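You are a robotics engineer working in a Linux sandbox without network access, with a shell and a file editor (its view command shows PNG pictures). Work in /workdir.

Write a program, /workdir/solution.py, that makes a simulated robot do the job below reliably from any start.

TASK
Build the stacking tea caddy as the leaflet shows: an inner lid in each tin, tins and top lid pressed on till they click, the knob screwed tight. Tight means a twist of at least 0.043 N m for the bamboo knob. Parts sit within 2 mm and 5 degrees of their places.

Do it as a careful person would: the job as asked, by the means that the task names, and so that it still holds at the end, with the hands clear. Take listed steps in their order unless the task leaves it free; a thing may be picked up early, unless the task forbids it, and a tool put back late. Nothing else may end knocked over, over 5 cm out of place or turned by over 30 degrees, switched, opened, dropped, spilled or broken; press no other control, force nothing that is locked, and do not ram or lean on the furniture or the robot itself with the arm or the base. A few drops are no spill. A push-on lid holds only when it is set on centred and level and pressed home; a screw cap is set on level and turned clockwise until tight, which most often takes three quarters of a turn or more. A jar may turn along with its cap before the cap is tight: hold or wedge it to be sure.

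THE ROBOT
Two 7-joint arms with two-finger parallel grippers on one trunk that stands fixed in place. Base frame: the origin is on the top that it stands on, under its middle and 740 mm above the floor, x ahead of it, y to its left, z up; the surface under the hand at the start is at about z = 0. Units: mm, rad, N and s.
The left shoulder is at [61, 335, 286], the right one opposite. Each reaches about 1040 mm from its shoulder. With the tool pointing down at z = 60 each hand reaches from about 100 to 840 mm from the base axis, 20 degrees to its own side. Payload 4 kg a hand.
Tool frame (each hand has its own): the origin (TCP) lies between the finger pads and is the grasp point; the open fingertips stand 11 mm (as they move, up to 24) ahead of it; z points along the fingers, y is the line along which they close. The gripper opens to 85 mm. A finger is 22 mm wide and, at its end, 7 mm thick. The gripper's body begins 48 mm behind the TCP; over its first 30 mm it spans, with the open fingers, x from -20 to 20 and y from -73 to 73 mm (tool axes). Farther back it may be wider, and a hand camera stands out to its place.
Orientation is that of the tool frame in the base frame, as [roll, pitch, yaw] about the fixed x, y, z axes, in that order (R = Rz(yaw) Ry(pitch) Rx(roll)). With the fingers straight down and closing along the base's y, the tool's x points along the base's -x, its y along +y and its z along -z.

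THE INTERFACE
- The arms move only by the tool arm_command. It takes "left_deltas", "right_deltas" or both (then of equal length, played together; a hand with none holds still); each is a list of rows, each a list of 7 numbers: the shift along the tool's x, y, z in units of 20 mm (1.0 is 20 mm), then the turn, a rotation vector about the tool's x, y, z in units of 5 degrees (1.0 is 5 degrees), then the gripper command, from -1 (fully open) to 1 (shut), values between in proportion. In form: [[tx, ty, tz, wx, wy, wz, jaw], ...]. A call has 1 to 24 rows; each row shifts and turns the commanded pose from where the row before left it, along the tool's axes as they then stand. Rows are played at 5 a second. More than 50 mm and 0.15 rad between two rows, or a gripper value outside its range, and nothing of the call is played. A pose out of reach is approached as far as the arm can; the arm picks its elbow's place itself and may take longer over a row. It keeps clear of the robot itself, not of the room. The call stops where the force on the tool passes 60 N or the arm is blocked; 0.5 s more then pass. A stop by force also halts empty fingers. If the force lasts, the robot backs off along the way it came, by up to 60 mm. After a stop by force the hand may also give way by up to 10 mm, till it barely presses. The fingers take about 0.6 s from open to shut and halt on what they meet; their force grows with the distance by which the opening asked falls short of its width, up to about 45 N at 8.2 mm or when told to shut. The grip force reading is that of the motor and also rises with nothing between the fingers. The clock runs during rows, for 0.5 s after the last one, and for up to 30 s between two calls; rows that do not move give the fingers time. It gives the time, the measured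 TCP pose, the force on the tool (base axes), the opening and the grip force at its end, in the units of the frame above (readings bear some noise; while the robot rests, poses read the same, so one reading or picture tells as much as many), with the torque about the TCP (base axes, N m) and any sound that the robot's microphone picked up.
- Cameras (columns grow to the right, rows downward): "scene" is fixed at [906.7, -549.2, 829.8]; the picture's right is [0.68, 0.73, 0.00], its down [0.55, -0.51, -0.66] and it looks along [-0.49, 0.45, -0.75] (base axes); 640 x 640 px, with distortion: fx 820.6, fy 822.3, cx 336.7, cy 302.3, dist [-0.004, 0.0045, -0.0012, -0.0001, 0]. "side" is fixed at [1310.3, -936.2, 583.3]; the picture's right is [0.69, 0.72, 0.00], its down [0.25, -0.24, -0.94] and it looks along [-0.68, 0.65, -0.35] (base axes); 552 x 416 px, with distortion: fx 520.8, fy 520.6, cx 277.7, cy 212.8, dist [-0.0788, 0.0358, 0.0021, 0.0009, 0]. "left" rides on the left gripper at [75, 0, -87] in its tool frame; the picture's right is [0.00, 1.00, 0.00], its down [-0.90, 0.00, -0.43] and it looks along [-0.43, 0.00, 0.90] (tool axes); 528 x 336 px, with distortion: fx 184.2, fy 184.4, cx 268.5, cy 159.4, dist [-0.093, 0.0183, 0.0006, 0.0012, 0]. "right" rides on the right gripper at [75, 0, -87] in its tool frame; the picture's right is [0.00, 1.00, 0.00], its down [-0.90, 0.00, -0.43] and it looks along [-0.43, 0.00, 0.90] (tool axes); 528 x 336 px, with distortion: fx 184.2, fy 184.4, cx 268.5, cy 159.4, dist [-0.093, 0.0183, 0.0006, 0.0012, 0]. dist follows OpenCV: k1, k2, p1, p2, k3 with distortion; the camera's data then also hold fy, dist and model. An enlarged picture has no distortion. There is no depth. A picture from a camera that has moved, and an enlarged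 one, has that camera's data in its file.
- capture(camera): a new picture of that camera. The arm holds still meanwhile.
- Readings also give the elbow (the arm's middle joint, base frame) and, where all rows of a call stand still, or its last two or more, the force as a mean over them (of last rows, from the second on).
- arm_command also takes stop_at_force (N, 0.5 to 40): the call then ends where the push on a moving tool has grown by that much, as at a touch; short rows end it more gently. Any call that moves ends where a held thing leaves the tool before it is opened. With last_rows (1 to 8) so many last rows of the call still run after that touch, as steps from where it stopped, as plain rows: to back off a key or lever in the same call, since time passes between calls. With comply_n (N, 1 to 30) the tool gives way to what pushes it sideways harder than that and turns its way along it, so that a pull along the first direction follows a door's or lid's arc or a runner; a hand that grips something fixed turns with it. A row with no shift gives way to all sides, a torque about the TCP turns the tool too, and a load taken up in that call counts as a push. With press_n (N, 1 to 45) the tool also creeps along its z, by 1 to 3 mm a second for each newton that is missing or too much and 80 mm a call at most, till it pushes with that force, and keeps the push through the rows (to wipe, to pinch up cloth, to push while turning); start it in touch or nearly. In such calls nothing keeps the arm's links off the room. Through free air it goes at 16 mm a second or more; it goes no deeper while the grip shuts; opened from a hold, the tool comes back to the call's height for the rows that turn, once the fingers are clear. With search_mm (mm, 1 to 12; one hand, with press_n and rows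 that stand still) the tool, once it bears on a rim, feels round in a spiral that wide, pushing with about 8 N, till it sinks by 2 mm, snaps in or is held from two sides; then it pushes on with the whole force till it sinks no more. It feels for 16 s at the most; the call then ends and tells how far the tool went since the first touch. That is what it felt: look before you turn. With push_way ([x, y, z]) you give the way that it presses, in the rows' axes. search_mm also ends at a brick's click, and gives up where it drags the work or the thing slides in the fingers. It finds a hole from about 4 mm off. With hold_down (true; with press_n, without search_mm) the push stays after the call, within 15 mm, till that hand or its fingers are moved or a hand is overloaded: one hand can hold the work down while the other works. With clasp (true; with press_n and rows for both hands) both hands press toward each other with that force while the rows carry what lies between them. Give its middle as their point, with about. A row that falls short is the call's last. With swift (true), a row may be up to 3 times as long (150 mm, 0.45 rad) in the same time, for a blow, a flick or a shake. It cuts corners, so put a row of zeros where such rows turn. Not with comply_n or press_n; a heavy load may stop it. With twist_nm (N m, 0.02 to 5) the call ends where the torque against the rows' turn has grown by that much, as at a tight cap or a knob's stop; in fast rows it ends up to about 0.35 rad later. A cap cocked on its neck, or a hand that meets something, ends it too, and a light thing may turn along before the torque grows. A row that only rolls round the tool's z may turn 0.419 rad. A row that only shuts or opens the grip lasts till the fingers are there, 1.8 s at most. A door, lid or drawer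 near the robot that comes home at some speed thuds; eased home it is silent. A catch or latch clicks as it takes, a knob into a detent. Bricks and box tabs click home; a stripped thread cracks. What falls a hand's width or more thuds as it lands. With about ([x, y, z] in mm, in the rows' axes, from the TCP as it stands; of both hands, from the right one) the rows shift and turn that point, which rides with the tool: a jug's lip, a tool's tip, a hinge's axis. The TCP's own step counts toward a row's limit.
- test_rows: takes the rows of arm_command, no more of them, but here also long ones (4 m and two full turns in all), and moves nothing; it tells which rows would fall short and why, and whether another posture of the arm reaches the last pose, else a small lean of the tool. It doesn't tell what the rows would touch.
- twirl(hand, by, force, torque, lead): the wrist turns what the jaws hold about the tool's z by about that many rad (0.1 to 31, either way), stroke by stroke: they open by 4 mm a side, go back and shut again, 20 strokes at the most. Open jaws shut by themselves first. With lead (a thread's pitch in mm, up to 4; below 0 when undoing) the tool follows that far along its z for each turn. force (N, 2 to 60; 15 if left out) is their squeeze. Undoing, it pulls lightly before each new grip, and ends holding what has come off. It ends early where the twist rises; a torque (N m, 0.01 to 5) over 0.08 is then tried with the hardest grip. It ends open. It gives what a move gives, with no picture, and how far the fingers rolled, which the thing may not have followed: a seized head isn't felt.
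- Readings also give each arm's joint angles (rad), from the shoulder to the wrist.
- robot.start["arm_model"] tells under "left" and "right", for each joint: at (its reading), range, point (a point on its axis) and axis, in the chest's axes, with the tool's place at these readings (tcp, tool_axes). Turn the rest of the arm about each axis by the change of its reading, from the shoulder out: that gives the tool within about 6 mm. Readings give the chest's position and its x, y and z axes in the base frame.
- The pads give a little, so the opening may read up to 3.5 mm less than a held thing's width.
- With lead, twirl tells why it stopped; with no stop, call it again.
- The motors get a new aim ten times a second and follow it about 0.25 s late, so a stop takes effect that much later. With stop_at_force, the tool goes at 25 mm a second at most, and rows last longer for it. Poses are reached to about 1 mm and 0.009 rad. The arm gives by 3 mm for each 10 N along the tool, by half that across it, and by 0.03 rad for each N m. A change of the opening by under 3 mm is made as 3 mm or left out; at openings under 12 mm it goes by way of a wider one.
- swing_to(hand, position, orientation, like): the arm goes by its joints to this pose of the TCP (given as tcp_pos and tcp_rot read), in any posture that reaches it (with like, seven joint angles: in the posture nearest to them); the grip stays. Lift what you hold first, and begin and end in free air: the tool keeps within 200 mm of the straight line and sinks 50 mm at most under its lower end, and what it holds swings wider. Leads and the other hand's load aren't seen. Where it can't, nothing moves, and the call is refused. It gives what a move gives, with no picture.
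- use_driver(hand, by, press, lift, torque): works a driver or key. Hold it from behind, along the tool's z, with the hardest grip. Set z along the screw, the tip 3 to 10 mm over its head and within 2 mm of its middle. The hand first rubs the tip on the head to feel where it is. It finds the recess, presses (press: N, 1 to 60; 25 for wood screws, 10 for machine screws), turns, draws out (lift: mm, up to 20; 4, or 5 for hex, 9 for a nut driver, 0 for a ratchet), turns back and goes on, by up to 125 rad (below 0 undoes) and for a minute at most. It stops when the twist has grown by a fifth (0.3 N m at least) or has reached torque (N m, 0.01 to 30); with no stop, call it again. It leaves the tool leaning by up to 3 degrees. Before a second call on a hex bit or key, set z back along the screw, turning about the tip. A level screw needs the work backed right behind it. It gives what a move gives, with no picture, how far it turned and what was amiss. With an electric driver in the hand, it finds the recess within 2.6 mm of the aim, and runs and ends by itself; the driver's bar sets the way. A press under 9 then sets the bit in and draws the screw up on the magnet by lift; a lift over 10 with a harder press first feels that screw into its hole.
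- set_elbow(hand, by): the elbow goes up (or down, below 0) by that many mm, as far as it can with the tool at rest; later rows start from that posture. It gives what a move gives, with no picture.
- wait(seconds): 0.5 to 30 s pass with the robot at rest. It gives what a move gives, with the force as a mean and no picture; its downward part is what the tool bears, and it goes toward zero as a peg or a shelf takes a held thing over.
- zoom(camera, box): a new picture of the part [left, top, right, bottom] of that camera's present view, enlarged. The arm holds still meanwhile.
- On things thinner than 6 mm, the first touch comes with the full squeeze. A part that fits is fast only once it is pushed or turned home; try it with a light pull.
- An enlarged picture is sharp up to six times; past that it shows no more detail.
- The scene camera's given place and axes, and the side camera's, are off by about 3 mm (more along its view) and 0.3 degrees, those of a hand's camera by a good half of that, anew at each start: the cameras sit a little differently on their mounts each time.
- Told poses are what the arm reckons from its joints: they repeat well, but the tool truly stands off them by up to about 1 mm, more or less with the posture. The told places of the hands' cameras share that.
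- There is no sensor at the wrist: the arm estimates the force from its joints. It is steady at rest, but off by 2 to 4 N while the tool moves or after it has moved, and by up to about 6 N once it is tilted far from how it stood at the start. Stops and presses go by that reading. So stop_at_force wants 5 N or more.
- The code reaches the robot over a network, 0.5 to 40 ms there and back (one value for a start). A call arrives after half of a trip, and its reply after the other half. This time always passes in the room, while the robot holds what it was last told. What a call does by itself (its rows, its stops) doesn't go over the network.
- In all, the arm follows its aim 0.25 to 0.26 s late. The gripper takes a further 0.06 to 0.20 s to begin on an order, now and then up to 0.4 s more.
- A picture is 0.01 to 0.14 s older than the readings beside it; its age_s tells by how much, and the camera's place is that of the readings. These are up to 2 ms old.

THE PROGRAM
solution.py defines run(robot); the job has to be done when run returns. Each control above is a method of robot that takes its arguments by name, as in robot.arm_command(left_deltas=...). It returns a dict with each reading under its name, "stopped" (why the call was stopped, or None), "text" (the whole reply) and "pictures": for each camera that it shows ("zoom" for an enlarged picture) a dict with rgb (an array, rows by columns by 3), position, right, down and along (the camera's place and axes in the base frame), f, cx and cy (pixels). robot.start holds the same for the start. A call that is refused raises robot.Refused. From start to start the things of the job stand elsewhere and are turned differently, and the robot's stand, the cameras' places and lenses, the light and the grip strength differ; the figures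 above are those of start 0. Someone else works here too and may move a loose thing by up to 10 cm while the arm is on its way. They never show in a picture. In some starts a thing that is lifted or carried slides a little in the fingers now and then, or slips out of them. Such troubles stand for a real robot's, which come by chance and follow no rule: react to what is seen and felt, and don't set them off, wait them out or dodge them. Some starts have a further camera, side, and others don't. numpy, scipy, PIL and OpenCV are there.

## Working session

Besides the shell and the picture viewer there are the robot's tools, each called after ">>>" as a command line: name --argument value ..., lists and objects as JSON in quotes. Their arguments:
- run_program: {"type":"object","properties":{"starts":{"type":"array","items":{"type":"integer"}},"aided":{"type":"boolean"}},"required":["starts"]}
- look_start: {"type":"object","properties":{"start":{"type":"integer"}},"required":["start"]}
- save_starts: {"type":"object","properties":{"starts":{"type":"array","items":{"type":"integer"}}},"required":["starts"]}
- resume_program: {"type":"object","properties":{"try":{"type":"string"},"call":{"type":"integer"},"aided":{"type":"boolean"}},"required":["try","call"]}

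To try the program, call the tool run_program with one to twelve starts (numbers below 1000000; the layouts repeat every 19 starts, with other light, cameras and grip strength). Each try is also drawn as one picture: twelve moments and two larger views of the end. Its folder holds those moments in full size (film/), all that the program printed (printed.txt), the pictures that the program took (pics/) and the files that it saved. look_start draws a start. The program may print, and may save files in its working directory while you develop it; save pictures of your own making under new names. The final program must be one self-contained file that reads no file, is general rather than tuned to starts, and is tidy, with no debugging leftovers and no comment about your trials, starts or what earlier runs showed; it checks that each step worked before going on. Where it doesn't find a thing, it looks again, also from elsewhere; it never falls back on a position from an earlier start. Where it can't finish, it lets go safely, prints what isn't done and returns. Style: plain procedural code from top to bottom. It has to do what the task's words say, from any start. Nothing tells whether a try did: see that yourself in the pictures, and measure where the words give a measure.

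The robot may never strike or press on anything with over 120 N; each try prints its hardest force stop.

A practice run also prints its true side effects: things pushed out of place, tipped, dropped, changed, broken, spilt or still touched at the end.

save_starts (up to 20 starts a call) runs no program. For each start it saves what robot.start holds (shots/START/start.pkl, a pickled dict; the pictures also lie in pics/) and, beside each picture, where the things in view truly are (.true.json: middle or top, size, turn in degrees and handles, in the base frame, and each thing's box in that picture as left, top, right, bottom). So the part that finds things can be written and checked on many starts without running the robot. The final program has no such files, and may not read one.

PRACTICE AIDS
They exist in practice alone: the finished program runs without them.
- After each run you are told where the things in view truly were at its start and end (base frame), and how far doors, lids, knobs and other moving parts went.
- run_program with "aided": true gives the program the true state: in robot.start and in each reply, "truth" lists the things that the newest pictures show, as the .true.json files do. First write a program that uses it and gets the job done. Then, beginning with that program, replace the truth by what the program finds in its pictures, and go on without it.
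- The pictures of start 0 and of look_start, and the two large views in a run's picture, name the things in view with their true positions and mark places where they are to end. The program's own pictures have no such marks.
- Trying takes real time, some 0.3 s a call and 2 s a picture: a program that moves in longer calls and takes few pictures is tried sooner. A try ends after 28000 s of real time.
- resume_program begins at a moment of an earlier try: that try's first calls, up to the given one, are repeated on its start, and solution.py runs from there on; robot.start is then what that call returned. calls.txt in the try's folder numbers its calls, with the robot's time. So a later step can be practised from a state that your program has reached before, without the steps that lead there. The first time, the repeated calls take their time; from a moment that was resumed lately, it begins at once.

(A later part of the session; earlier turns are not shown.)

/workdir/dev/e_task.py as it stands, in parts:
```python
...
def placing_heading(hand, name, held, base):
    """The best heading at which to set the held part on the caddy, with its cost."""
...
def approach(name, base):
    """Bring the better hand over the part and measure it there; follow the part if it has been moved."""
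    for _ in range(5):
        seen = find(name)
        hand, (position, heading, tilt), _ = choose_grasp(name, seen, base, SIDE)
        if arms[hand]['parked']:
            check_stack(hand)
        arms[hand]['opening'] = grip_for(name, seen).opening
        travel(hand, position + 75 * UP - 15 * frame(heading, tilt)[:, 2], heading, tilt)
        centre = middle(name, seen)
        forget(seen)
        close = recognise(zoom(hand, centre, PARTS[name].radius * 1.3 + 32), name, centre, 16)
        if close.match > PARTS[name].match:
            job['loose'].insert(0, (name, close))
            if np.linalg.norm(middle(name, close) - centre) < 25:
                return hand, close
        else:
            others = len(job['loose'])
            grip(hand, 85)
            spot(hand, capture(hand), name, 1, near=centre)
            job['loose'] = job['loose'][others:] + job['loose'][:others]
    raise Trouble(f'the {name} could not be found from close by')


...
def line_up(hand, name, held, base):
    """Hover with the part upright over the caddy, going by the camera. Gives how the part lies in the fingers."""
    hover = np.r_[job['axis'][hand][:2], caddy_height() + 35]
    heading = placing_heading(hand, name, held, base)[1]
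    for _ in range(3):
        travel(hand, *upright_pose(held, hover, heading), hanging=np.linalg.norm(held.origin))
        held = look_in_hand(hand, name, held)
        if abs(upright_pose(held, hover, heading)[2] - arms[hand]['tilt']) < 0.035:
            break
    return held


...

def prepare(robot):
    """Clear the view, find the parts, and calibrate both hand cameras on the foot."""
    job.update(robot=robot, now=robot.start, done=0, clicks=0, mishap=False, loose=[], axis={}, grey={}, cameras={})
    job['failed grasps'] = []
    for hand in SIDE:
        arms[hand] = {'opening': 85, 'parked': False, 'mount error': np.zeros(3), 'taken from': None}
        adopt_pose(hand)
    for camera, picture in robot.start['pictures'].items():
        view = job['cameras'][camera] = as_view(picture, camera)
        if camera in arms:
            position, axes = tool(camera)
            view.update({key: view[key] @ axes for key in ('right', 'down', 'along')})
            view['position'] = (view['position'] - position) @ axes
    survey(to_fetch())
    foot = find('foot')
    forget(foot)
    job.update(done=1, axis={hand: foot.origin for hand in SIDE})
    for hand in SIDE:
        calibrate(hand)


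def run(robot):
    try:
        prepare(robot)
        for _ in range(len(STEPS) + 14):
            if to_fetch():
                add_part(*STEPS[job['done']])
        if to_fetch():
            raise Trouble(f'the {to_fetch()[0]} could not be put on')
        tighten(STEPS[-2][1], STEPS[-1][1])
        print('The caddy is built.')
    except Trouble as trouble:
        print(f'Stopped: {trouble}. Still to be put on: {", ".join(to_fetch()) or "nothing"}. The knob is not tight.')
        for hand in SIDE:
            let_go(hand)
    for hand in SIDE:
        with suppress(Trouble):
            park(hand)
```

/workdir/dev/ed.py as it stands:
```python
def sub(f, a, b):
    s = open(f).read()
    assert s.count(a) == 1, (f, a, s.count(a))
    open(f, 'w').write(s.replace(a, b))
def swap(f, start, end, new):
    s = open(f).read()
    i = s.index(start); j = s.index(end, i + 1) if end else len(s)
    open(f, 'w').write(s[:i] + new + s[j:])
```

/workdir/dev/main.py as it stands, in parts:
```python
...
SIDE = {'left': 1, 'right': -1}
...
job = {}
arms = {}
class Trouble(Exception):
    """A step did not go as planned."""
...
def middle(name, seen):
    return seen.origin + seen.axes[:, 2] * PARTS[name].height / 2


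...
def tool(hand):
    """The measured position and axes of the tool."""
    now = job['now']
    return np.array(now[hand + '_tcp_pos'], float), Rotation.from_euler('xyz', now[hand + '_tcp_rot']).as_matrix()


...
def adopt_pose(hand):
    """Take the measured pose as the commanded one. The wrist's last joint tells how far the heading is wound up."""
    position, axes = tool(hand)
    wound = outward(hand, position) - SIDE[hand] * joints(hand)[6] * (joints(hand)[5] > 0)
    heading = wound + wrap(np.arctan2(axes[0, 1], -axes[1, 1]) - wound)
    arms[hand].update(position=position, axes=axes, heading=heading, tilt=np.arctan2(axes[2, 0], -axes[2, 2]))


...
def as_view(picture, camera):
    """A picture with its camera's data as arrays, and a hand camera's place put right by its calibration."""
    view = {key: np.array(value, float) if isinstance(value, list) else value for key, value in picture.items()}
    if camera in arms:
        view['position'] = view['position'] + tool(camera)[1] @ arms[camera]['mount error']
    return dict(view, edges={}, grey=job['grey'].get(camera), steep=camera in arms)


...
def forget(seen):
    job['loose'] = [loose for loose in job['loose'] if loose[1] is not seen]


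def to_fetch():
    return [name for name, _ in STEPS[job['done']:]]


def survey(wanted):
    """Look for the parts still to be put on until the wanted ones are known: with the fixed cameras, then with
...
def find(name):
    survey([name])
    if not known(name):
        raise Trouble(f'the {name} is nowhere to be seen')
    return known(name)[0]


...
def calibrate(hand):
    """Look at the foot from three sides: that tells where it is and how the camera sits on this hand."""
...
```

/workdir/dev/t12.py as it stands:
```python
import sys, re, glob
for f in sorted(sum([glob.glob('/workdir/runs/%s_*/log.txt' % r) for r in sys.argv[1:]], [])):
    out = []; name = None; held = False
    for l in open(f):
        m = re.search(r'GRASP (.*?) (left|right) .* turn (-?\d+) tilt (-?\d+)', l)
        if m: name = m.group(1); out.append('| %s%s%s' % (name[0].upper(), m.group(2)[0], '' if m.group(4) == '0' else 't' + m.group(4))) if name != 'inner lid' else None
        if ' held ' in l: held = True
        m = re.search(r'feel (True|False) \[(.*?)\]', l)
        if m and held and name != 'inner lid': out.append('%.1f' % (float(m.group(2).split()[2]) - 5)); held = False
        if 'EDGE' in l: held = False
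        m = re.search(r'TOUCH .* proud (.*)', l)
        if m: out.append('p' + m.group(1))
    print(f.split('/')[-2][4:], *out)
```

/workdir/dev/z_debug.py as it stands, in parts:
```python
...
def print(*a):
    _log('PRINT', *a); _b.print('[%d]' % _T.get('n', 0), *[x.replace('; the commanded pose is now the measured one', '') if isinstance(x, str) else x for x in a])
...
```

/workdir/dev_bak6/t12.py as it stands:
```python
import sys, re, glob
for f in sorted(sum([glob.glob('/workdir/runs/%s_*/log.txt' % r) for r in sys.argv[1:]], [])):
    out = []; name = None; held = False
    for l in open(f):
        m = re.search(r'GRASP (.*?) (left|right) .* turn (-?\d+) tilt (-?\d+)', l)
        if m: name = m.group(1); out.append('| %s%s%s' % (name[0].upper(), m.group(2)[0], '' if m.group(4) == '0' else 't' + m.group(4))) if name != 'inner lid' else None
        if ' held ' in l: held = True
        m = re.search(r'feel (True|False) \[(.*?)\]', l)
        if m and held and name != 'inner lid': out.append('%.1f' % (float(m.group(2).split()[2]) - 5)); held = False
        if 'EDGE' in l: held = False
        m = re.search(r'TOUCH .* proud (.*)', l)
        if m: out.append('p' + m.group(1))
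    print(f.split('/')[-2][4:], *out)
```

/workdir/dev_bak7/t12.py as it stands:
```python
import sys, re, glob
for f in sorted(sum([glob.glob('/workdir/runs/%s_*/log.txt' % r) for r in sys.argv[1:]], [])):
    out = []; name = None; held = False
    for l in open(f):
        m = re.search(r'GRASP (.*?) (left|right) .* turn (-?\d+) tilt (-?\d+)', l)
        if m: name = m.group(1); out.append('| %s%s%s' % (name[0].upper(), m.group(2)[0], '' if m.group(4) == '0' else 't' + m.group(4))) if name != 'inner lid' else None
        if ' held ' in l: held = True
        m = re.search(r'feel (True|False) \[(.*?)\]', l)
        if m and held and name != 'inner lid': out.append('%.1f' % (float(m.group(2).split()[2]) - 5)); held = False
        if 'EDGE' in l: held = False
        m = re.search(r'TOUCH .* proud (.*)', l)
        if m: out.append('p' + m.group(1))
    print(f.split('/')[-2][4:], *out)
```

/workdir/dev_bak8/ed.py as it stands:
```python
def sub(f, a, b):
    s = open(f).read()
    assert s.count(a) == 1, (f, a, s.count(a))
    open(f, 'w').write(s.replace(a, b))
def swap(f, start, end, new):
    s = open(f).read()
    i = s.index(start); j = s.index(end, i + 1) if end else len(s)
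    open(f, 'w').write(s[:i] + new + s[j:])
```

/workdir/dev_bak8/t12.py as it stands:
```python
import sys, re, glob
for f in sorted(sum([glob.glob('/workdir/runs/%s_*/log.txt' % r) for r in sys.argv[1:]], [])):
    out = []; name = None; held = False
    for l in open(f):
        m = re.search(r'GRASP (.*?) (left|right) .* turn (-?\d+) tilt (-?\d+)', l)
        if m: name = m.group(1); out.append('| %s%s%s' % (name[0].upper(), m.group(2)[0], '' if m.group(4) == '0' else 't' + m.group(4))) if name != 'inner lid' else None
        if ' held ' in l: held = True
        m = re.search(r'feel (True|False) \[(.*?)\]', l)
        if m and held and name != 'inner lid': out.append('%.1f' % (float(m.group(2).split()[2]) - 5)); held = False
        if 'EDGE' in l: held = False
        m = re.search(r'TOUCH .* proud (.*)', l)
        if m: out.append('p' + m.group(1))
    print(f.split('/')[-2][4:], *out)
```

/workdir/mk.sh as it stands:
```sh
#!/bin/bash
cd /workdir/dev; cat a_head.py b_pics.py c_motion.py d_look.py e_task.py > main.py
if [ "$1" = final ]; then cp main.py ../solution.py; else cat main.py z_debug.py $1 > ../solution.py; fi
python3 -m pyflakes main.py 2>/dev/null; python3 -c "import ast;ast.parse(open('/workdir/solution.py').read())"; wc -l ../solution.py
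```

```bash
cd /workdir; grep -A22 -B8 "a pose was out" runs/078_start3035/log.txt | cut -c1-260; python3 dev/t12.py 076 078; grep -h "out of reach" runs/07[68]_start*/log.txt | cut -c1-200
```

```text
[217 352]   stack left top lid m 0.59 [419.4 -47.8  -0.8] tilt 0.3  J [-0.8  0.5  1.4]
[220 359]   see knob m 0.31 [592.    4.4  14. ] tilt 90.0 
[220 359] GRASP knob left [587.   -1.2  28. ] turn 81 tilt 17 
[226 374]   held knob m 0.45 moved [-2.  -0.8  0. ] pitch -1.1 w 26.8 
[228 375]   held knob m 0.48 moved [-0.3  0.3 -0. ] pitch -0.0 w 26.8 
[232 380]   feel True [-0.3 -0.4 10.6] F [-1.2  1.6 -0.5]
[233 382]   !! left hand out of reach, approached as far as the arm can: row 6 (row 6: joint 6 at its end (1 is at the shoulder); short by 1.0 mm and 0.087 rad)
[234 383]   !! left hand out of reach, approached as far as the arm can: row 1 (row 1: joint 6 at its end (1 is at the shoulder); short by 1.0 mm and 0.122 rad)
[234 383] PRINT knob: a pose was out of reach
[237 392]   feel False [ 0.7 -0.9  0.6] F [0.  0.4 0.8]
[243 402]   stack left knob m 0.14 [422.7 -45.7  -2.6] tilt 6.4  J [-1.2  0.7  1.5]
[245 404]   stack left knob m 0.17 [418.  -53.5  -4.1] tilt 4.2  J [-1.   0.6  1.5]
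[247 408]   stack left knob m 0.12 [421.8 -46.9  -3.8] tilt 6.1  J [-1.3  0.8  1.6]
[249 410]   stack left top lid m 0.60 [419.4 -47.7  -0.8] tilt 0.3  J [-1.2  0.7  1.5]
[251 416]   swing left [-1.897, 0.538, -1.833, 1.559, 0.518, 1.714, -0.658]
[253 422] capture scene
[254 422]   see knob m 0.55 [587.6   5.6  14. ] tilt 90.0 
[257 430]   stack right top lid m 0.62 [418.7 -48.3  -0.4] tilt 0.4  J [-0.8  0.4  1.3]
[259 434]   see knob m 0.33 [592.3   5.3  14. ] tilt 90.0 
[259 434] GRASP knob right [587.3  -0.3  28. ] turn 17 tilt 17 
[265 448]   held knob m 0.48 moved [-0.7  0.5  0. ] pitch 0.2 w 26.8 
[269 454]   feel True [ 1.  -0.1  4.9] F [-1.2  2.8  1.4]
[273 460]   stack right knob m 0.67 [420.2 -48.3   3.1] tilt 0.2  J [ 0.  -0.   1.3]
[275 462]   stack right knob m 0.66 [420.3 -48.2   2.8] tilt 0.3  J [ 0.  -0.   1.3]
[282 478]   stack left knob m 0.59 [420.3 -48.2   3.1] tilt 0.2  J [-0.8  0.5  1.4]
[546 893]   stack right knob m 0.69 [419.7 -47.6  -3.2] tilt 0.4  J [-0.2  0.1  1.3]
[551 900]   feel True [ 0.5 -0.   4.7] F [-0.5 -1.1  1.3]
[551 900]   TOUCH 14 214 proud 0.7
[551 900] PRINT The caddy is built.
[553 906]   swing right [-0.22, -0.007, 0.553, 1.604, 0.002, 1.546, 0.01]
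[554 908] END twists 63 -1 2 -5 -1 1 1 -2 1 1 -1 0 -1 1 2 -5 0 2 -2 0 -6 0 0 1 -1 -3 3 4 -1 0 -1 1 1 -1 1 -1 1 1 2 2 2 1 2 1 1 -5 1 -1 -1 -1 0 0 1 2 4 15 11 10 25 1 21 10 7 32 clicks 4 cpu 26
start2024 | Glt10 -1.0 p1.6 | Rl p1.8 | Blt-15 p1.6 | Tl p1.3 | Kr 0.1 p0.9
start2025 | Gr -0.7 p2.2 | Rr p2.2 | Bl | Brt-15 p2.1 | Trt10 p1.9 | Kr -0.1 p0.8
start2026 | Gr -0.6 p1.9 | Rr p2.0 | Br p2.4 | Tr p1.6 | Kr -0.2 p0.7
start2027 | Grt10 -0.7 p1.8 | Rr p2.2 | Bl | Brt-15 p2.2 | Tr p1.8 | Kr -0.1 p0.9
start2028 | Gr -0.8 p1.8 | Rr p2.0 | Br p2.1 | Tl p2.2 | Krt17 -0.4 p0.4
start2029 | Gr -0.6 p1.8 | Rr p1.7 | Bl p2.1 | Tl p1.8 | Kr 0.0 p0.6
start2030 | Gr -0.6 p1.8 | Rl p2.1 | Blt10 p2.1 | Tl p1.7 | Kl -0.4 p0.7
start2031 | Gr -0.7 p2.3 | Rr p2.3 | Br p2.3 | Trt31 | Trt38 p1.9 | Kr -0.1 p0.9
start2032 | Gr 2.1 p2.1 | Rr p2.1 | Br p2.4 | Tl p1.5 | Klt10 0.6 p0.3
start3013 | Gr -0.4 p2.1 | Rr p2.2 | Br p2.4 | Trt10 p1.8 | Kr 0.0 p0.9
start3021 | Gr -0.8 p2.1 | Rl p1.5 | Br p2.1 | Tr p1.7 | Kr 0.0 p0.6
start3022 | Gr | Grt-25 3.5 -5.3 p2.2 | Rr p2.2 | Bl p1.8 | Tl p1.2 | Kr 0.1 p0.8
start3023 | Glt10 | Glt17 -0.5 p2.0 | Rl p2.2 | Bl p2.4 | Tl p1.9 | Kl 0.1 p0.9
start3024 | Gr -1.0 p2.0 | Rr p2.1 | Br -5.0 | Brt-42 | Blt-25 p2.5 | Tr p1.8 | Krt10 0.0 p0.7
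start3025 | Gl -0.5 p1.5 | Rl p1.3 | Br p2.4 | Tr p1.9 | Kr 0.0 p0.0
start3026 | Glt10 -0.8 p2.2 | Rl p2.3 | Br p2.5 | Tr p2.0 | Kr -0.1 p0.9
start3027 | Grt10 -2.2 p2.0 | Rr p2.2 | Br | Bl p1.4 | Tr p1.5 | Kl 0.3 p0.7
start3028 | Glt10 | Gl -1.0 p2.7 | Rl p2.7 | Bl p2.8 | Tl p2.4 | Kl 0.0 p1.1
start3029 | Gr | Glt-42 3.3 | Glt31 -0.9 p2.3 | Rl p2.1 | Br p1.8 | Tl p1.9 | Kl 0.0 p0.7
start3030 | Grt31 -0.1 p2.2 | Rr p2.4 | Br p2.3 | Trt10 p1.9 | Klt10 -0.2 p0.9
start3035 | Gr -0.8 p2.0 | Rr p2.1 | Br p2.3 | Tl p2.0 | Klt17 5.6 | Krt17 -0.1 p0.7
[233 382]   !! left hand out of reach, approached as far as the arm can: row 6 (row 6: joint 6 at its end (1 is at the shoulder); short by 1.0 mm and 0.087 rad)
[234 383]   !! left hand out of reach, approached as far as the arm can: row 1 (row 1: joint 6 at its end (1 is at the shoulder); short by 1.0 mm and 0.122 rad)
[234 383] PRINT knob: a pose was out of reach
```

```bash
cd /workdir/dev; python3 - <<'E'
from ed import *
sub('e_task.py', """    heading = placing_heading(hand, name, held, base)[1]
    for _ in range(3):
""", """    heading = placing_heading(hand, name, held, base)[1]
    if heading is None:
        raise Trouble(f'the hand cannot hold the {name} upright over the caddy')
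    for _ in range(3):
""")
sub('e_task.py', """        seen = find(name)
        hand, (position""", """        seen = find(name)
        forget(seen)
        hand, (position""")
sub('e_task.py', """        centre = middle(name, seen)
        forget(seen)
""", """        centre = middle(name, seen)
""")
swap('e_task.py', "def prepare(robot):", "def run(robot):", '''def prepare(robot):
    """Note where the hands stand and how the cameras sit."""
    job.update(robot=robot, now=robot.start, done=0, clicks=0, mishap=False, loose=[], axis={}, grey={}, cameras={})
    job['failed grasps'] = []
    for hand in SIDE:
        arms[hand] = {'opening': 85, 'parked': False, 'mount error': np.zeros(3), 'taken from': None}
        adopt_pose(hand)
    for camera, picture in robot.start['pictures'].items():
        view = job['cameras'][camera] = as_view(picture, camera)
        if camera in arms:
            position, axes = tool(camera)
            view.update({key: view[key] @ axes for key in ('right', 'down', 'along')})
            view['position'] = (view['position'] - position) @ axes


def locate_foot():
    """Find the parts, and calibrate both hand cameras on the foot."""
    for _ in range(3):
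        survey(to_fetch())
        foot = find('foot')
        forget(foot)
        job.update(done=1, axis={hand: foot.origin for hand in SIDE})
        try:
            for hand in SIDE:
                calibrate(hand)
            return
        except Trouble as trouble:
            print(f'foot: {trouble}')
            job.update(done=0, axis={})
    raise Trouble('the foot could not be measured')


''')
sub('e_task.py', """    try:
        prepare(robot)
""", """    prepare(robot)
    try:
        locate_foot()
""")
E
cd ..; ./mk.sh
```

```text
1342 ../solution.py
```

>>> run_program --starts '[4003,4004,4005,4006,4007,4008,4000,4001,4002,4009,4010,4011]'

```text
start 4003: the program ran to its end; ended at 810 s after 494 calls; force stops 0; side effects: none; picture: runs/079_start4003/film.png
truly, at the start (base frame, mm): inner lid middle [334.0, -119.0, 8.0], turned 109.0 degrees; inner lid middle [199.0, 7.0, 8.0], turned 113.0 degrees; inner lid middle [618.0, 34.0, 8.0], turned -169.0 degrees; green stacking tin middle [713.0, 5.0, 29.0], turned 161.0 degrees; red stacking tin middle [366.0, 74.0, 29.0], turned -135.0 degrees; blue stacking tin middle [277.0, 96.0, 29.0], turned 173.0 degrees; top lid middle [470.0, 108.0, 17.0], turned -85.0 degrees; bamboo knob middle [584.0, -119.0, 13.0], turned 174.0 degrees; bamboo caddy foot middle [470.0, -50.0, 19.0], turned 0.0 degrees; leaflet middle [551.0, 294.0, 133.0], turned 6.0 degrees
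truly, at the end (base frame, mm): inner lid middle [469.0, -50.0, 129.0], turned 65.0 degrees; inner lid middle [469.0, -50.0, 177.0], turned 78.0 degrees; inner lid middle [469.0, -50.0, 81.0], turned -163.0 degrees; green stacking tin middle [469.0, -50.0, 51.0], turned 167.0 degrees; red stacking tin middle [469.0, -50.0, 99.0], turned -125.0 degrees; blue stacking tin middle [469.0, -50.0, 147.0], turned 140.0 degrees; top lid middle [469.0, -50.0, 183.0], turned -99.0 degrees; bamboo knob middle [469.0, -50.0, 202.0], turned -174.0 degrees
[491] The caddy is built.
[494] strokes 60 0 -2 -1 16 27 32 24 24 21 16 odd None None

start 4004: the program ran to its end; ended at 930 s after 562 calls; force stops 0; side effects: none; picture: runs/079_start4004/film.png
truly, at the start (base frame, mm): inner lid middle [258.0, -115.0, 8.0], turned -28.0 degrees; inner lid middle [101.0, -95.0, 8.0], turned -61.0 degrees; inner lid middle [561.0, -160.0, 8.0], turned 36.0 degrees; green stacking tin middle [455.0, -173.0, 29.0], turned -73.0 degrees; red stacking tin middle [377.0, 117.0, 29.0], turned 158.0 degrees; blue stacking tin middle [240.0, 6.0, 29.0], turned -44.0 degrees; top lid middle [631.0, -53.0, 17.0], turned -8.0 degrees; bamboo knob middle [591.0, 4.0, 14.0], turned 139.0 degrees; bamboo caddy foot middle [420.0, -50.0, 19.0], turned 0.0 degrees; leaflet middle [697.0, 235.0, 20.0], turned 11.0 degrees
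truly, at the end (base frame, mm): inner lid middle [420.0, -49.0, 129.0], turned -52.0 degrees; inner lid middle [420.0, -50.0, 177.0], turned -64.0 degrees; inner lid middle [420.0, -49.0, 81.0], turned 56.0 degrees; green stacking tin middle [420.0, -50.0, 51.0], turned -87.0 degrees; red stacking tin middle [420.0, -50.0, 99.0], turned 141.0 degrees; blue stacking tin middle [420.0, -50.0, 147.0], turned -68.0 degrees; top lid middle [420.0, -50.0, 183.0], turned -21.0 degrees; bamboo knob middle [420.0, -50.0, 202.0], turned -127.0 degrees
[236] knob: a pose was out of reach
[559] The caddy is built.
[562] strokes 63 0 11 13 11 14 1 10 2 8 28 odd None None

start 4005: the program ran to its end; ended at 1048 s after 591 calls; force stops 0; side effects: none; picture: runs/079_start4005/film.png
truly, at the start (base frame, mm): inner lid middle [346.0, -34.0, 8.0], turned 151.0 degrees; inner lid middle [254.0, -48.0, 8.0], turned 41.0 degrees; inner lid middle [604.0, -90.0, 8.0], turned 152.0 degrees; green stacking tin middle [533.0, -218.0, 29.0], turned 61.0 degrees; red stacking tin middle [389.0, -191.0, 29.0], turned 64.0 degrees; blue stacking tin middle [168.0, -166.0, 29.0], turned 179.0 degrees; top lid middle [417.0, 67.0, 17.0], turned 120.0 degrees; bamboo knob middle [662.0, -220.0, 13.0], turned 2.0 degrees; leaflet middle [433.0, 269.0, 133.0], turned -3.0 degrees; bamboo caddy foot middle [470.0, -50.0, 19.0], turned 0.0 degrees
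truly, at the end (base frame, mm): inner lid middle [470.0, -49.0, 130.0], turned 137.0 degrees; inner lid middle [470.0, -49.0, 81.0], turned 20.0 degrees; inner lid middle [469.0, -49.0, 177.0], turned 70.0 degrees; green stacking tin middle [470.0, -49.0, 51.0], turned 81.0 degrees; red stacking tin middle [470.0, -49.0, 99.0], turned 77.0 degrees; blue stacking tin middle [470.0, -49.0, 147.0], turned -145.0 degrees; top lid middle [470.0, -49.0, 183.0], turned 98.0 degrees; bamboo knob middle [470.0, -49.0, 202.0], turned 23.0 degrees; leaflet middle [433.0, 269.0, 133.0], turned -3.0 degrees
[176] heard: thud
[176] inner lid: stopped in row 8 (left hand): the held thing left the tool
[197] inner lid: stopped in row 12 (left hand): the arm was blocked (upper arm on something outside)
[220] heard: thud
[220] inner lid: stopped in row 9 (left hand): the held thing left the tool
[589] The caddy is built.
[591] strokes 65 1 11 10 -2 15 21 20 16 0 26 odd None None

start 4006: the program ran to its end; ended at 842 s after 514 calls; force stops 0; side effects: none; picture: runs/079_start4006/film.png
truly, at the start (base frame, mm): inner lid middle [413.0, -79.0, 8.0], turned 68.0 degrees; inner lid middle [619.0, -29.0, 8.0], turned 63.0 degrees; inner lid middle [407.0, 209.0, 8.0], turned -35.0 degrees; green stacking tin middle [196.0, 212.0, 29.0], turned -156.0 degrees; red stacking tin middle [591.0, 161.0, 29.0], turned 31.0 degrees; blue stacking tin middle [773.0, 109.0, 29.0], turned 25.0 degrees; top lid middle [297.0, -54.0, 17.0], turned -14.0 degrees; bamboo knob middle [248.0, 40.0, 13.0], turned -86.0 degrees; leaflet middle [510.0, -240.0, 133.0], turned 176.0 degrees; bamboo caddy foot middle [430.0, 50.0, 19.0], turned 180.0 degrees
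truly, at the end (base frame, mm): inner lid middle [428.0, 50.0, 177.0], turned 81.0 degrees; inner lid middle [428.0, 50.0, 129.0], turned 59.0 degrees; inner lid middle [429.0, 50.0, 81.0], turned -47.0 degrees; green stacking tin middle [429.0, 50.0, 51.0], turned 174.0 degrees; red stacking tin middle [429.0, 50.0, 99.0], turned 11.0 degrees; blue stacking tin middle [429.0, 50.0, 147.0], turned 7.0 degrees; top lid middle [429.0, 50.0, 183.0], turned 8.0 degrees; bamboo knob middle [429.0, 50.0, 202.0], turned -66.0 degrees
[511] The caddy is built.
[514] strokes 62 1 10 12 9 2 35 3 25 10 9 odd None None

start 4007: the program ran to its end; ended at 799 s after 503 calls; force stops 0; side effects: none; picture: runs/079_start4007/film.png
truly, at the start (base frame, mm): inner lid middle [436.0, -244.0, 8.0], turned 176.0 degrees; inner lid middle [350.0, -167.0, 8.0], turned -54.0 degrees; inner lid middle [614.0, -215.0, 8.0], turned 165.0 degrees; green stacking tin middle [646.0, -58.0, 29.0], turned 70.0 degrees; red stacking tin middle [448.0, 12.0, 29.0], turned 12.0 degrees; blue stacking tin middle [298.0, 47.0, 29.0], turned 158.0 degrees; top lid middle [855.0, -58.0, 17.0], turned 71.0 degrees; bamboo knob middle [535.0, 19.0, 13.0], turned -35.0 degrees; leaflet middle [509.0, 241.0, 133.0], turned -11.0 degrees; bamboo caddy foot middle [520.0, -100.0, 19.0], turned 0.0 degrees
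truly, at the end (base frame, mm): inner lid middle [519.0, -100.0, 129.0], turned -170.0 degrees; inner lid middle [518.0, -100.0, 177.0], turned -59.0 degrees; inner lid middle [519.0, -100.0, 81.0], turned 172.0 degrees; green stacking tin middle [519.0, -100.0, 51.0], turned 71.0 degrees; red stacking tin middle [519.0, -100.0, 99.0], turned -3.0 degrees; blue stacking tin middle [519.0, -100.0, 147.0], turned 127.0 degrees; top lid middle [519.0, -100.0, 183.0], turned 80.0 degrees; bamboo knob middle [519.0, -100.0, 202.0], turned -60.0 degrees
[500] The caddy is built.
[503] strokes 60 4 -3 -1 18 19 14 29 14 22 27 odd None None

start 4008: the program ran to its end; ended at 935 s after 577 calls; force stops 0; side effects: none; picture: runs/079_start4008/film.png
truly, at the start (base frame, mm): inner lid middle [302.0, -45.0, 8.0], turned -173.0 degrees; inner lid middle [221.0, 40.0, 8.0], turned -142.0 degrees; inner lid middle [674.0, -47.0, 8.0], turned -156.0 degrees; green stacking tin middle [671.0, -209.0, 29.0], turned -175.0 degrees; red stacking tin middle [441.0, 109.0, 29.0], turned -77.0 degrees; blue stacking tin middle [257.0, 135.0, 29.0], turned 106.0 degrees; top lid middle [615.0, 138.0, 17.0], turned 135.0 degrees; bamboo knob middle [725.0, 38.0, 13.0], turned -26.0 degrees; leaflet middle [446.0, 313.0, 133.0], turned 0.0 degrees; bamboo caddy foot middle [470.0, -50.0, 19.0], turned 0.0 degrees
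truly, at the end (base frame, mm): inner lid middle [470.0, -49.0, 130.0], turned 164.0 degrees; inner lid middle [470.0, -49.0, 177.0], turned 172.0 degrees; inner lid middle [470.0, -49.0, 81.0], turned -153.0 degrees; green stacking tin middle [470.0, -49.0, 51.0], turned -158.0 degrees; red stacking tin middle [470.0, -49.0, 99.0], turned -99.0 degrees; blue stacking tin middle [470.0, -49.0, 147.0], turned 65.0 degrees; top lid middle [470.0, -49.0, 183.0], turned 102.0 degrees; bamboo knob middle [470.0, -49.0, 202.0], turned -54.0 degrees; leaflet middle [446.0, 313.0, 133.0], turned 0.0 degrees
[165] heard: snap, pop
[575] The caddy is built.
[577] strokes 76 5 4 10 6 5 5 38 52 44 50 odd None None

start 4000: the program ran to its end; ended at 848 s after 508 calls; force stops 0; side effects: none; picture: runs/079_start4000/film.png
truly, at the start (base frame, mm): inner lid middle [311.0, 35.0, 8.0], turned -113.0 degrees; inner lid middle [303.0, -67.0, 8.0], turned 113.0 degrees; inner lid middle [499.0, -160.0, 8.0], turned 36.0 degrees; green stacking tin middle [751.0, 71.0, 29.0], turned 133.0 degrees; red stacking tin middle [471.0, 114.0, 29.0], turned 108.0 degrees; blue stacking tin middle [124.0, -34.0, 29.0], turned -92.0 degrees; top lid middle [626.0, -61.0, 17.0], turned 11.0 degrees; bamboo knob middle [628.0, -140.0, 13.0], turned 37.0 degrees; leaflet middle [485.0, 268.0, 133.0], turned 1.0 degrees; bamboo caddy foot middle [470.0, -50.0, 19.0], turned 0.0 degrees
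truly, at the end (base frame, mm): inner lid middle [469.0, -49.0, 129.0], turned -108.0 degrees; inner lid middle [469.0, -50.0, 81.0], turned 127.0 degrees; inner lid middle [468.0, -49.0, 177.0], turned 41.0 degrees; green stacking tin middle [469.0, -50.0, 51.0], turned 110.0 degrees; red stacking tin middle [469.0, -50.0, 99.0], turned 92.0 degrees; blue stacking tin middle [469.0, -50.0, 147.0], turned -116.0 degrees; top lid middle [469.0, -50.0, 183.0], turned 16.0 degrees; bamboo knob middle [469.0, -50.0, 202.0], turned 52.0 degrees
[506] The caddy is built.
[508] strokes 61 0 -3 7 13 22 9 21 11 9 12 odd None None

start 4001: the program ran to its end; ended at 843 s after 506 calls; force stops 0; side effects: none; picture: runs/079_start4001/film.png
truly, at the start (base frame, mm): inner lid middle [339.0, -111.0, 8.0], turned -35.0 degrees; inner lid middle [201.0, -166.0, 8.0], turned -157.0 degrees; inner lid middle [605.0, -46.0, 8.0], turned -66.0 degrees; green stacking tin middle [623.0, 68.0, 29.0], turned 67.0 degrees; red stacking tin middle [498.0, -218.0, 29.0], turned -104.0 degrees; blue stacking tin middle [321.0, 46.0, 29.0], turned 80.0 degrees; top lid middle [737.0, -32.0, 17.0], turned -84.0 degrees; bamboo knob middle [630.0, -211.0, 13.0], turned -68.0 degrees; bamboo caddy foot middle [470.0, -50.0, 19.0], turned 0.0 degrees; leaflet middle [580.0, 300.0, 133.0], turned 8.0 degrees
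truly, at the end (base frame, mm): inner lid middle [468.0, -50.0, 177.0], turned -20.0 degrees; inner lid middle [469.0, -50.0, 129.0], turned -127.0 degrees; inner lid middle [469.0, -50.0, 81.0], turned -59.0 degrees; green stacking tin middle [469.0, -50.0, 51.0], turned 66.0 degrees; red stacking tin middle [469.0, -50.0, 99.0], turned -85.0 degrees; blue stacking tin middle [469.0, -50.0, 147.0], turned 85.0 degrees; top lid middle [469.0, -50.0, 183.0], turned -73.0 degrees; bamboo knob middle [469.0, -50.0, 202.0], turned -43.0 degrees
[504] The caddy is built.
[506] strokes 60 2 0 2 18 11 18 18 9 10 16 odd None None

start 4002: the program ran to its end; ended at 895 s after 533 calls; force stops 0; side effects: none; picture: runs/079_start4002/film.png
truly, at the start (base frame, mm): inner lid middle [362.0, 20.0, 8.0], turned 142.0 degrees; inner lid middle [266.0, -153.0, 8.0], turned 113.0 degrees; inner lid middle [615.0, 2.0, 8.0], turned -17.0 degrees; green stacking tin middle [607.0, 91.0, 29.0], turned 84.0 degrees; red stacking tin middle [310.0, 138.0, 29.0], turned -61.0 degrees; blue stacking tin middle [124.0, -58.0, 29.0], turned 31.0 degrees; top lid middle [672.0, -117.0, 17.0], turned -86.0 degrees; bamboo knob middle [585.0, -148.0, 13.0], turned -95.0 degrees; leaflet middle [411.0, 311.0, 133.0], turned -5.0 degrees; bamboo caddy foot middle [470.0, -50.0, 19.0], turned 0.0 degrees
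truly, at the end (base frame, mm): inner lid middle [470.0, -49.0, 177.0], turned -173.0 degrees; inner lid middle [471.0, -49.0, 81.0], turned 136.0 degrees; inner lid middle [470.0, -49.0, 129.0], turned -28.0 degrees; green stacking tin middle [471.0, -49.0, 51.0], turned 48.0 degrees; red stacking tin middle [471.0, -49.0, 99.0], turned -67.0 degrees; blue stacking tin middle [471.0, -49.0, 147.0], turned 8.0 degrees; top lid middle [471.0, -49.0, 183.0], turned -71.0 degrees; bamboo knob middle [471.0, -49.0, 202.0], turned -80.0 degrees; leaflet middle [411.0, 311.0, 133.0], turned -5.0 degrees
[46] green tin: the fingers did not close on the green tin
[531] The caddy is built.
[533] strokes 60 1 0 4 20 22 24 32 14 26 20 odd None None

start 4009: the program ran to its end; ended at 967 s after 554 calls; force stops 0; side effects: none; picture: runs/079_start4009/film.png
truly, at the start (base frame, mm): inner lid middle [345.0, -71.0, 8.0], turned -67.0 degrees; inner lid middle [224.0, -218.0, 8.0], turned 43.0 degrees; inner lid middle [482.0, 96.0, 8.0], turned 34.0 degrees; green stacking tin middle [697.0, -74.0, 29.0], turned 17.0 degrees; red stacking tin middle [352.0, 36.0, 29.0], turned 36.0 degrees; blue stacking tin middle [162.0, 111.0, 29.0], turned 9.0 degrees; top lid middle [602.0, -255.0, 17.0], turned -81.0 degrees; bamboo knob middle [535.0, -141.0, 13.0], turned -171.0 degrees; leaflet middle [443.0, 280.0, 133.0], turned -7.0 degrees; bamboo caddy foot middle [470.0, -50.0, 19.0], turned 0.0 degrees
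truly, at the end (base frame, mm): inner lid middle [469.0, -49.0, 81.0], turned -54.0 degrees; inner lid middle [470.0, -49.0, 177.0], turned 72.0 degrees; inner lid middle [469.0, -49.0, 129.0], turned 20.0 degrees; green stacking tin middle [470.0, -49.0, 51.0], turned 69.0 degrees; red stacking tin middle [470.0, -49.0, 99.0], turned 38.0 degrees; blue stacking tin middle [470.0, -49.0, 147.0], turned -34.0 degrees; top lid middle [470.0, -49.0, 183.0], turned -55.0 degrees; bamboo knob middle [470.0, -49.0, 202.0], turned -100.0 degrees; leaflet middle [443.0, 280.0, 133.0], turned -7.0 degrees
[45] heard: thud
[45] green tin: stopped in row 8 (right hand): the held thing left the tool
[550] The caddy is built.
[553] strokes 59 -3 0 -2 3 15 9 18 15 14 10 odd None None

start 4010: the program ran to its end; ended at 975 s after 566 calls; force stops 0; side effects: none; picture: runs/079_start4010/film.png
truly, at the start (base frame, mm): inner lid middle [316.0, -81.0, 8.0], turned 159.0 degrees; inner lid middle [211.0, 12.0, 8.0], turned 96.0 degrees; inner lid middle [553.0, 86.0, 8.0], turned 26.0 degrees; green stacking tin middle [686.0, -144.0, 29.0], turned 7.0 degrees; red stacking tin middle [413.0, 99.0, 29.0], turned 154.0 degrees; blue stacking tin middle [257.0, -177.0, 29.0], turned -126.0 degrees; top lid middle [508.0, -192.0, 17.0], turned -56.0 degrees; bamboo knob middle [677.0, -258.0, 13.0], turned 132.0 degrees; leaflet middle [453.0, 277.0, 133.0], turned -3.0 degrees; bamboo caddy foot middle [470.0, -50.0, 19.0], turned 0.0 degrees
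truly, at the end (base frame, mm): inner lid middle [468.0, -49.0, 129.0], turned -155.0 degrees; inner lid middle [469.0, -49.0, 81.0], turned 64.0 degrees; inner lid middle [468.0, -49.0, 177.0], turned 19.0 degrees; green stacking tin middle [469.0, -49.0, 51.0], turned 24.0 degrees; red stacking tin middle [469.0, -49.0, 99.0], turned 138.0 degrees; blue stacking tin middle [469.0, -49.0, 147.0], turned -171.0 degrees; top lid middle [469.0, -49.0, 183.0], turned -69.0 degrees; bamboo knob middle [469.0, -49.0, 202.0], turned 160.0 degrees; leaflet middle [453.0, 277.0, 133.0], turned -3.0 degrees
[92] red tin: the fingers did not close on the red tin
[165] heard: thud
[165] blue tin: stopped in row 12 (left hand): the held thing left the tool
[563] The caddy is built.
[566] strokes 59 2 -4 1 8 11 10 20 12 10 14 odd None None

start 4011: the program ran to its end; ended at 841 s after 511 calls; force stops 0; side effects: none; picture: runs/079_start4011/film.png
truly, at the start (base frame, mm): inner lid middle [365.0, 65.0, 8.0], turned -144.0 degrees; inner lid middle [329.0, -224.0, 8.0], turned 108.0 degrees; inner lid middle [470.0, 74.0, 8.0], turned 57.0 degrees; green stacking tin middle [757.0, 72.0, 29.0], turned 71.0 degrees; red stacking tin middle [353.0, -24.0, 29.0], turned 4.0 degrees; blue stacking tin middle [221.0, 16.0, 29.0], turned 16.0 degrees; top lid middle [462.0, -163.0, 17.0], turned 98.0 degrees; bamboo knob middle [593.0, 1.0, 13.0], turned -67.0 degrees; leaflet middle [555.0, 270.0, 133.0], turned 2.0 degrees; bamboo caddy foot middle [470.0, -50.0, 19.0], turned 0.0 degrees
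truly, at the end (base frame, mm): inner lid middle [469.0, -49.0, 177.0], turned -175.0 degrees; inner lid middle [469.0, -49.0, 81.0], turned 130.0 degrees; inner lid middle [469.0, -49.0, 129.0], turned 62.0 degrees; green stacking tin middle [469.0, -49.0, 51.0], turned 49.0 degrees; red stacking tin middle [469.0, -49.0, 99.0], turned 12.0 degrees; blue stacking tin middle [469.0, -49.0, 147.0], turned 37.0 degrees; top lid middle [469.0, -49.0, 183.0], turned 122.0 degrees; bamboo knob middle [469.0, -49.0, 202.0], turned -78.0 degrees
[509] The caddy is built.
[511] strokes 62 1 27 9 16 12 6 18 6 12 11 odd None None
```

```bash
cd /workdir; awk -F'[][ ]' '$2>=168 && $2<=250' runs/079_start4005/log.txt | cut -c1-200; echo; grep -E "stack.*inner|EDGE 24" runs/079_start4005/log.txt runs/079_start4008/log.txt | cut -c1-160; grep -A12 -B8 "a pose was out" runs/079_start4004/log.txt | cut -c1-200; grep END runs/079_start4008/log.txt
```

```text
[170 288]   stack left blue tin m 0.67 [469.2 -50.2  -0.4] tilt 0.3  J [-0.5  0.3  1.3]
[172 291]   see inner lid m 0.70 [604.  -90.1   8.2] tilt 0.0 
[172 291] GRASP inner lid left [604.  -90.1  30. ] turn 0 tilt 0 
[176 300] PRINT heard: thud
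[176 300]   !! heard: thud
[176 300]   !! stopped in row 8 (left hand): the held thing left the tool; the commanded pose is now the measured one
[176 300] PRINT inner lid: stopped in row 8 (left hand): the held thing left the tool; the commanded pose is now the measured one
[181 306]   stack left inner lid m 0.00 [473.6 -53.8   8. ] tilt 1.7  J [-0.4  0.3  1.4]
[183 309]   stack left inner lid m 0.18 [475.9 -50.2   4.3] tilt 29.6  J [-0.3  0.2  1.4]
[185 313]   stack left inner lid m 0.00 [470.2 -54.7   5.6] tilt 3.8  J [-0.6  0.4  1.4]
[187 316]   stack left blue tin m 0.68 [469.1 -50.1  -0.2] tilt 0.2  J [-0.5  0.3  1.3]
[190 324] capture scene
[191 324]   see inner lid m 0.65 [596.5 -81.2   8.2] tilt 180.0 
[194 347]   stack left blue tin m 0.67 [469.1 -50.1  -0.3] tilt 0.3  J [-0.5  0.3  1.3]
[196 352]   see inner lid m 0.69 [597.9 -87.1   8.2] tilt 180.0 
[196 352] GRASP inner lid left [602.  -77.3  23.3] turn -76 tilt 55 REST [250.  60.  32.] turn 0 tilt -42
[197 357]   !! stopped in row 12 (left hand): the arm was blocked (upper arm on something outside); the commanded pose is now the measured one
[197 357] PRINT inner lid: stopped in row 12 (left hand): the arm was blocked (upper arm on something outside); the commanded pose is now the measured one
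[201 364]   stack left inner lid m 0.00 [473.3 -53.8   7.5] tilt 1.7  J [-0.5  0.3  1.4]
[203 367]   stack left inner lid m 0.18 [475.1 -50.8   2.1] tilt 30.5  J [-0.3  0.2  1.3]
[205 371]   stack left inner lid m 0.00 [471.3 -55.5   8.6] tilt 2.4  J [-0.6  0.4  1.4]
[207 374]   stack left blue tin m 0.69 [469.  -49.9  -0.3] tilt 0.3  J [-0.5  0.3  1.3]
[210 381] capture scene
[211 381]   see inner lid m 0.65 [596.5 -81.2   8.2] tilt 180.0 
[214 405]   stack left blue tin m 0.69 [469.1 -50.   -0.2] tilt 0.3  J [-0.5  0.3  1.3]
[216 409]   see inner lid m 0.68 [597.4 -87.3   8.2] tilt 180.0 
[216 409] GRASP inner lid left [593.4 -77.5  23.3] turn -30 tilt 55 REST [250.  60.  32.] turn 0 tilt -42
[220 419] PRINT heard: thud
[220 419]   !! heard: thud
[220 419]   !! stopped in row 9 (left hand): the held thing left the tool; the commanded pose is now the measured one
[220 419] PRINT inner lid: stopped in row 9 (left hand): the held thing left the tool; the commanded pose is now the measured one
[225 426]   stack left inner lid m 0.00 [473.2 -53.6   7.2] tilt 1.7  J [-0.5  0.3  1.4]
[227 429]   stack left inner lid m 0.17 [475.  -50.6   1.4] tilt 28.5  J [-0.4  0.2  1.4]
[229 433]   stack left inner lid m 0.00 [471.1 -55.4   8.3] tilt 2.6  J [-0.7  0.4  1.4]
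[231 436]   stack left blue tin m 0.68 [468.8 -50.2  -0.3] tilt 0.3  J [-0.6  0.4  1.4]
[234 444] capture scene
[235 444]   see inner lid m 0.73 [ 415.1 -124.5    8.2] tilt 0.0 
[238 466]   stack left blue tin m 0.68 [469.  -50.2  -0.3] tilt 0.3  J [-0.5  0.4  1.4]
[240 471]   see inner lid m 0.72 [ 417.1 -130.4    8.2] tilt 0.0 
[240 471] GRASP inner lid left [ 417.1 -130.4   30. ] turn -60 tilt 0 
[245 483]   held inner lid m 0.51 moved [-0.3  0.7  0. ] pitch -0.0 w 12.8 
[250 493]   EDGE 24.4 True short 0.4 F [0.1 0.7 3. ] False

runs/079_start4005/log.txt:[81 149]   EDGE 24.4 True short -0.4 F [ 0.1 -0.7 -0.4] False
runs/079_start4005/log.txt:[85 153]   stack right inner lid m 0.64 [470.2 -49.3  -1.1] tilt 1.7  J [-0.9  0.7  1.1]
runs/079_start4005/log.txt:[129 221]   EDGE 24.4 True short 0.2 F [-3.4 -2.8  1.6] False
runs/079_start4005/log.txt:[133 225]   stack right inner lid m 0.63 [468.6 -50.   -0.9] tilt 2.2  J [-1.   0.7  1.3]
runs/079_start4005/log.txt:[139 241]   stack left inner lid m 0.66 [468.2 -49.2  -1.6] tilt 0.5  J [-0.4  0.2  1.2]
runs/079_start4005/log.txt:[181 306]   stack left inner lid m 0.00 [473.6 -53.8   8. ] tilt 1.7  J [-0.4  0.3  1.4]
runs/079_start4005/log.txt:[183 309]   stack left inner lid m 0.18 [475.9 -50.2   4.3] tilt 29.6  J [-0.3  0.2  1.4]
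runs/079_start4005/log.txt:[185 313]   stack left inner lid m 0.00 [470.2 -54.7   5.6] tilt 3.8  J [-0.6  0.4  1.4]
runs/079_start4005/log.txt:[201 364]   stack left inner lid m 0.00 [473.3 -53.8   7.5] tilt 1.7  J [-0.5  0.3  1.4]
runs/079_start4005/log.txt:[203 367]   stack left inner lid m 0.18 [475.1 -50.8   2.1] tilt 30.5  J [-0.3  0.2  1.3]
runs/079_start4005/log.txt:[205 371]   stack left inner lid m 0.00 [471.3 -55.5   8.6] tilt 2.4  J [-0.6  0.4  1.4]
runs/079_start4005/log.txt:[225 426]   stack left inner lid m 0.00 [473.2 -53.6   7.2] tilt 1.7  J [-0.5  0.3  1.4]
runs/079_start4005/log.txt:[227 429]   stack left inner lid m 0.17 [475.  -50.6   1.4] tilt 28.5  J [-0.4  0.2  1.4]
runs/079_start4005/log.txt:[229 433]   stack left inner lid m 0.00 [471.1 -55.4   8.3] tilt 2.6  J [-0.7  0.4  1.4]
runs/079_start4005/log.txt:[250 493]   EDGE 24.4 True short 0.4 F [0.1 0.7 3. ] False
runs/079_start4005/log.txt:[254 496]   stack left inner lid m 0.66 [468.5 -50.5  -1.2] tilt 0.9  J [-0.7  0.5  1.4]
runs/079_start4008/log.txt:[80 152]   EDGE 24.4 True short 0.1 F [-1.5 -0.7  0.9] False
runs/079_start4008/log.txt:[84 156]   stack right inner lid m 0.66 [469.  -51.2   0. ] tilt 1.5  J [-0.7  0.5  1.1]
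runs/079_start4008/log.txt:[131 227]   EDGE 24.4 True short 0.4 F [-2.3 -2.4  3. ] False
runs/079_start4008/log.txt:[135 231]   stack right inner lid m 0.61 [469.1 -51.6  -0.6] tilt 1.2  J [-1.   0.7  1.3]
runs/079_start4008/log.txt:[183 306]   EDGE 24.4 True short 0.2 F [-0.2 -1.3  2.3] False
runs/079_start4008/log.txt:[187 310]   stack right inner lid m 0.63 [468.5 -51.2  -0.8] tilt 0.9  J [-1.1  0.7  1.4]
runs/079_start4008/log.txt:[193 329]   stack left inner lid m 0.63 [468.5 -50.8  -0.8] tilt 0.4  J [-0.8  0.5  1.4]
[219 359]   stack left top lid m 0.59 [418.8 -49.6  -0.6] tilt 0.2  J [-0.8  0.5  1.4]
[222 365]   see knob m 0.33 [591.7   4.8  14. ] tilt 90.0 
[222 365] GRASP knob left [586.7  -0.8  28. ] turn 81 tilt 17 
[228 380]   held knob m 0.44 moved [-0.6 -0.5  0. ] pitch -0.6 w 26.9 
[230 382]   held knob m 0.46 moved [-0.1  0.2  0. ] pitch -0.1 w 26.9 
[234 387]   feel True [ 0.5 -0.2  8.9] F [-0.7  3.9 -1.9]
[235 388]   !! left hand out of reach, approached as far as the arm can: row 6 (row 6: joint 6 at its end (1 is at the shoulder); short by 1.0 mm and 0.105 rad)
[236 390]   !! left hand out of reach, approached as far as the arm can: row 1 (row 1: joint 6 at its end (1 is at the shoulder); short by 1.0 mm and 0.122 rad)
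[236 390] PRINT knob: a pose was out of reach
[239 399]   feel False [ 0.7 -0.4  0.6] F [0.3 1.  3.8]
[245 409]   stack left knob m 0.16 [423.  -49.    0.9] tilt 8.0  J [-1.3  0.8  1.6]
[247 411]   stack left knob m 0.16 [417.2 -53.6  -4.4] tilt 5.3  J [-1.1  0.7  1.5]
[249 414]   stack left knob m 0.17 [412.8 -57.    4.2] tilt 15.1  J [-1.4  0.9  1.6]
[251 417]   stack left top lid m 0.58 [418.6 -49.8  -0.8] tilt 0.3  J [-1.2  0.8  1.5]
[253 423]   swing left [-1.826, 0.642, -1.934, 1.557, 0.611, 1.798, -0.796]
[255 429] capture scene
[256 429]   see knob m 0.44 [586.8  -3.2  14. ] tilt 90.0 
[259 437]   stack right top lid m 0.58 [417.5 -50.4  -0.7] tilt 0.4  J [-1.   0.5  1.3]
[261 441]   see knob m 0.31 [591.1   5.6  14. ] tilt 90.0 
[261 441] GRASP knob right [586.2  -0.1  28. ] turn 17 tilt 17 
[267 456]   held knob m 0.45 moved [-1.3  0.2 -0. ] pitch -0.3 w 26.9 
[577 934] END twists 76 -1 1 2 0 3 2 0 1 1 1 -1 0 -1 -1 -6 -6 -5 -7 -3 -1 -1 -1 0 -12 -3 -7 3 1 1 -1 -9 -1 -2 4 6 -4 1 -2 -3 -13 -9 2 1 -1 0 -9 2 4 3 2 -2 -11 3 22 9 10 1 4 5 -3 18 5 3 4 8 11 5 4 10 6 5 5 38 52 44 50 clicks 4 cpu 29
```

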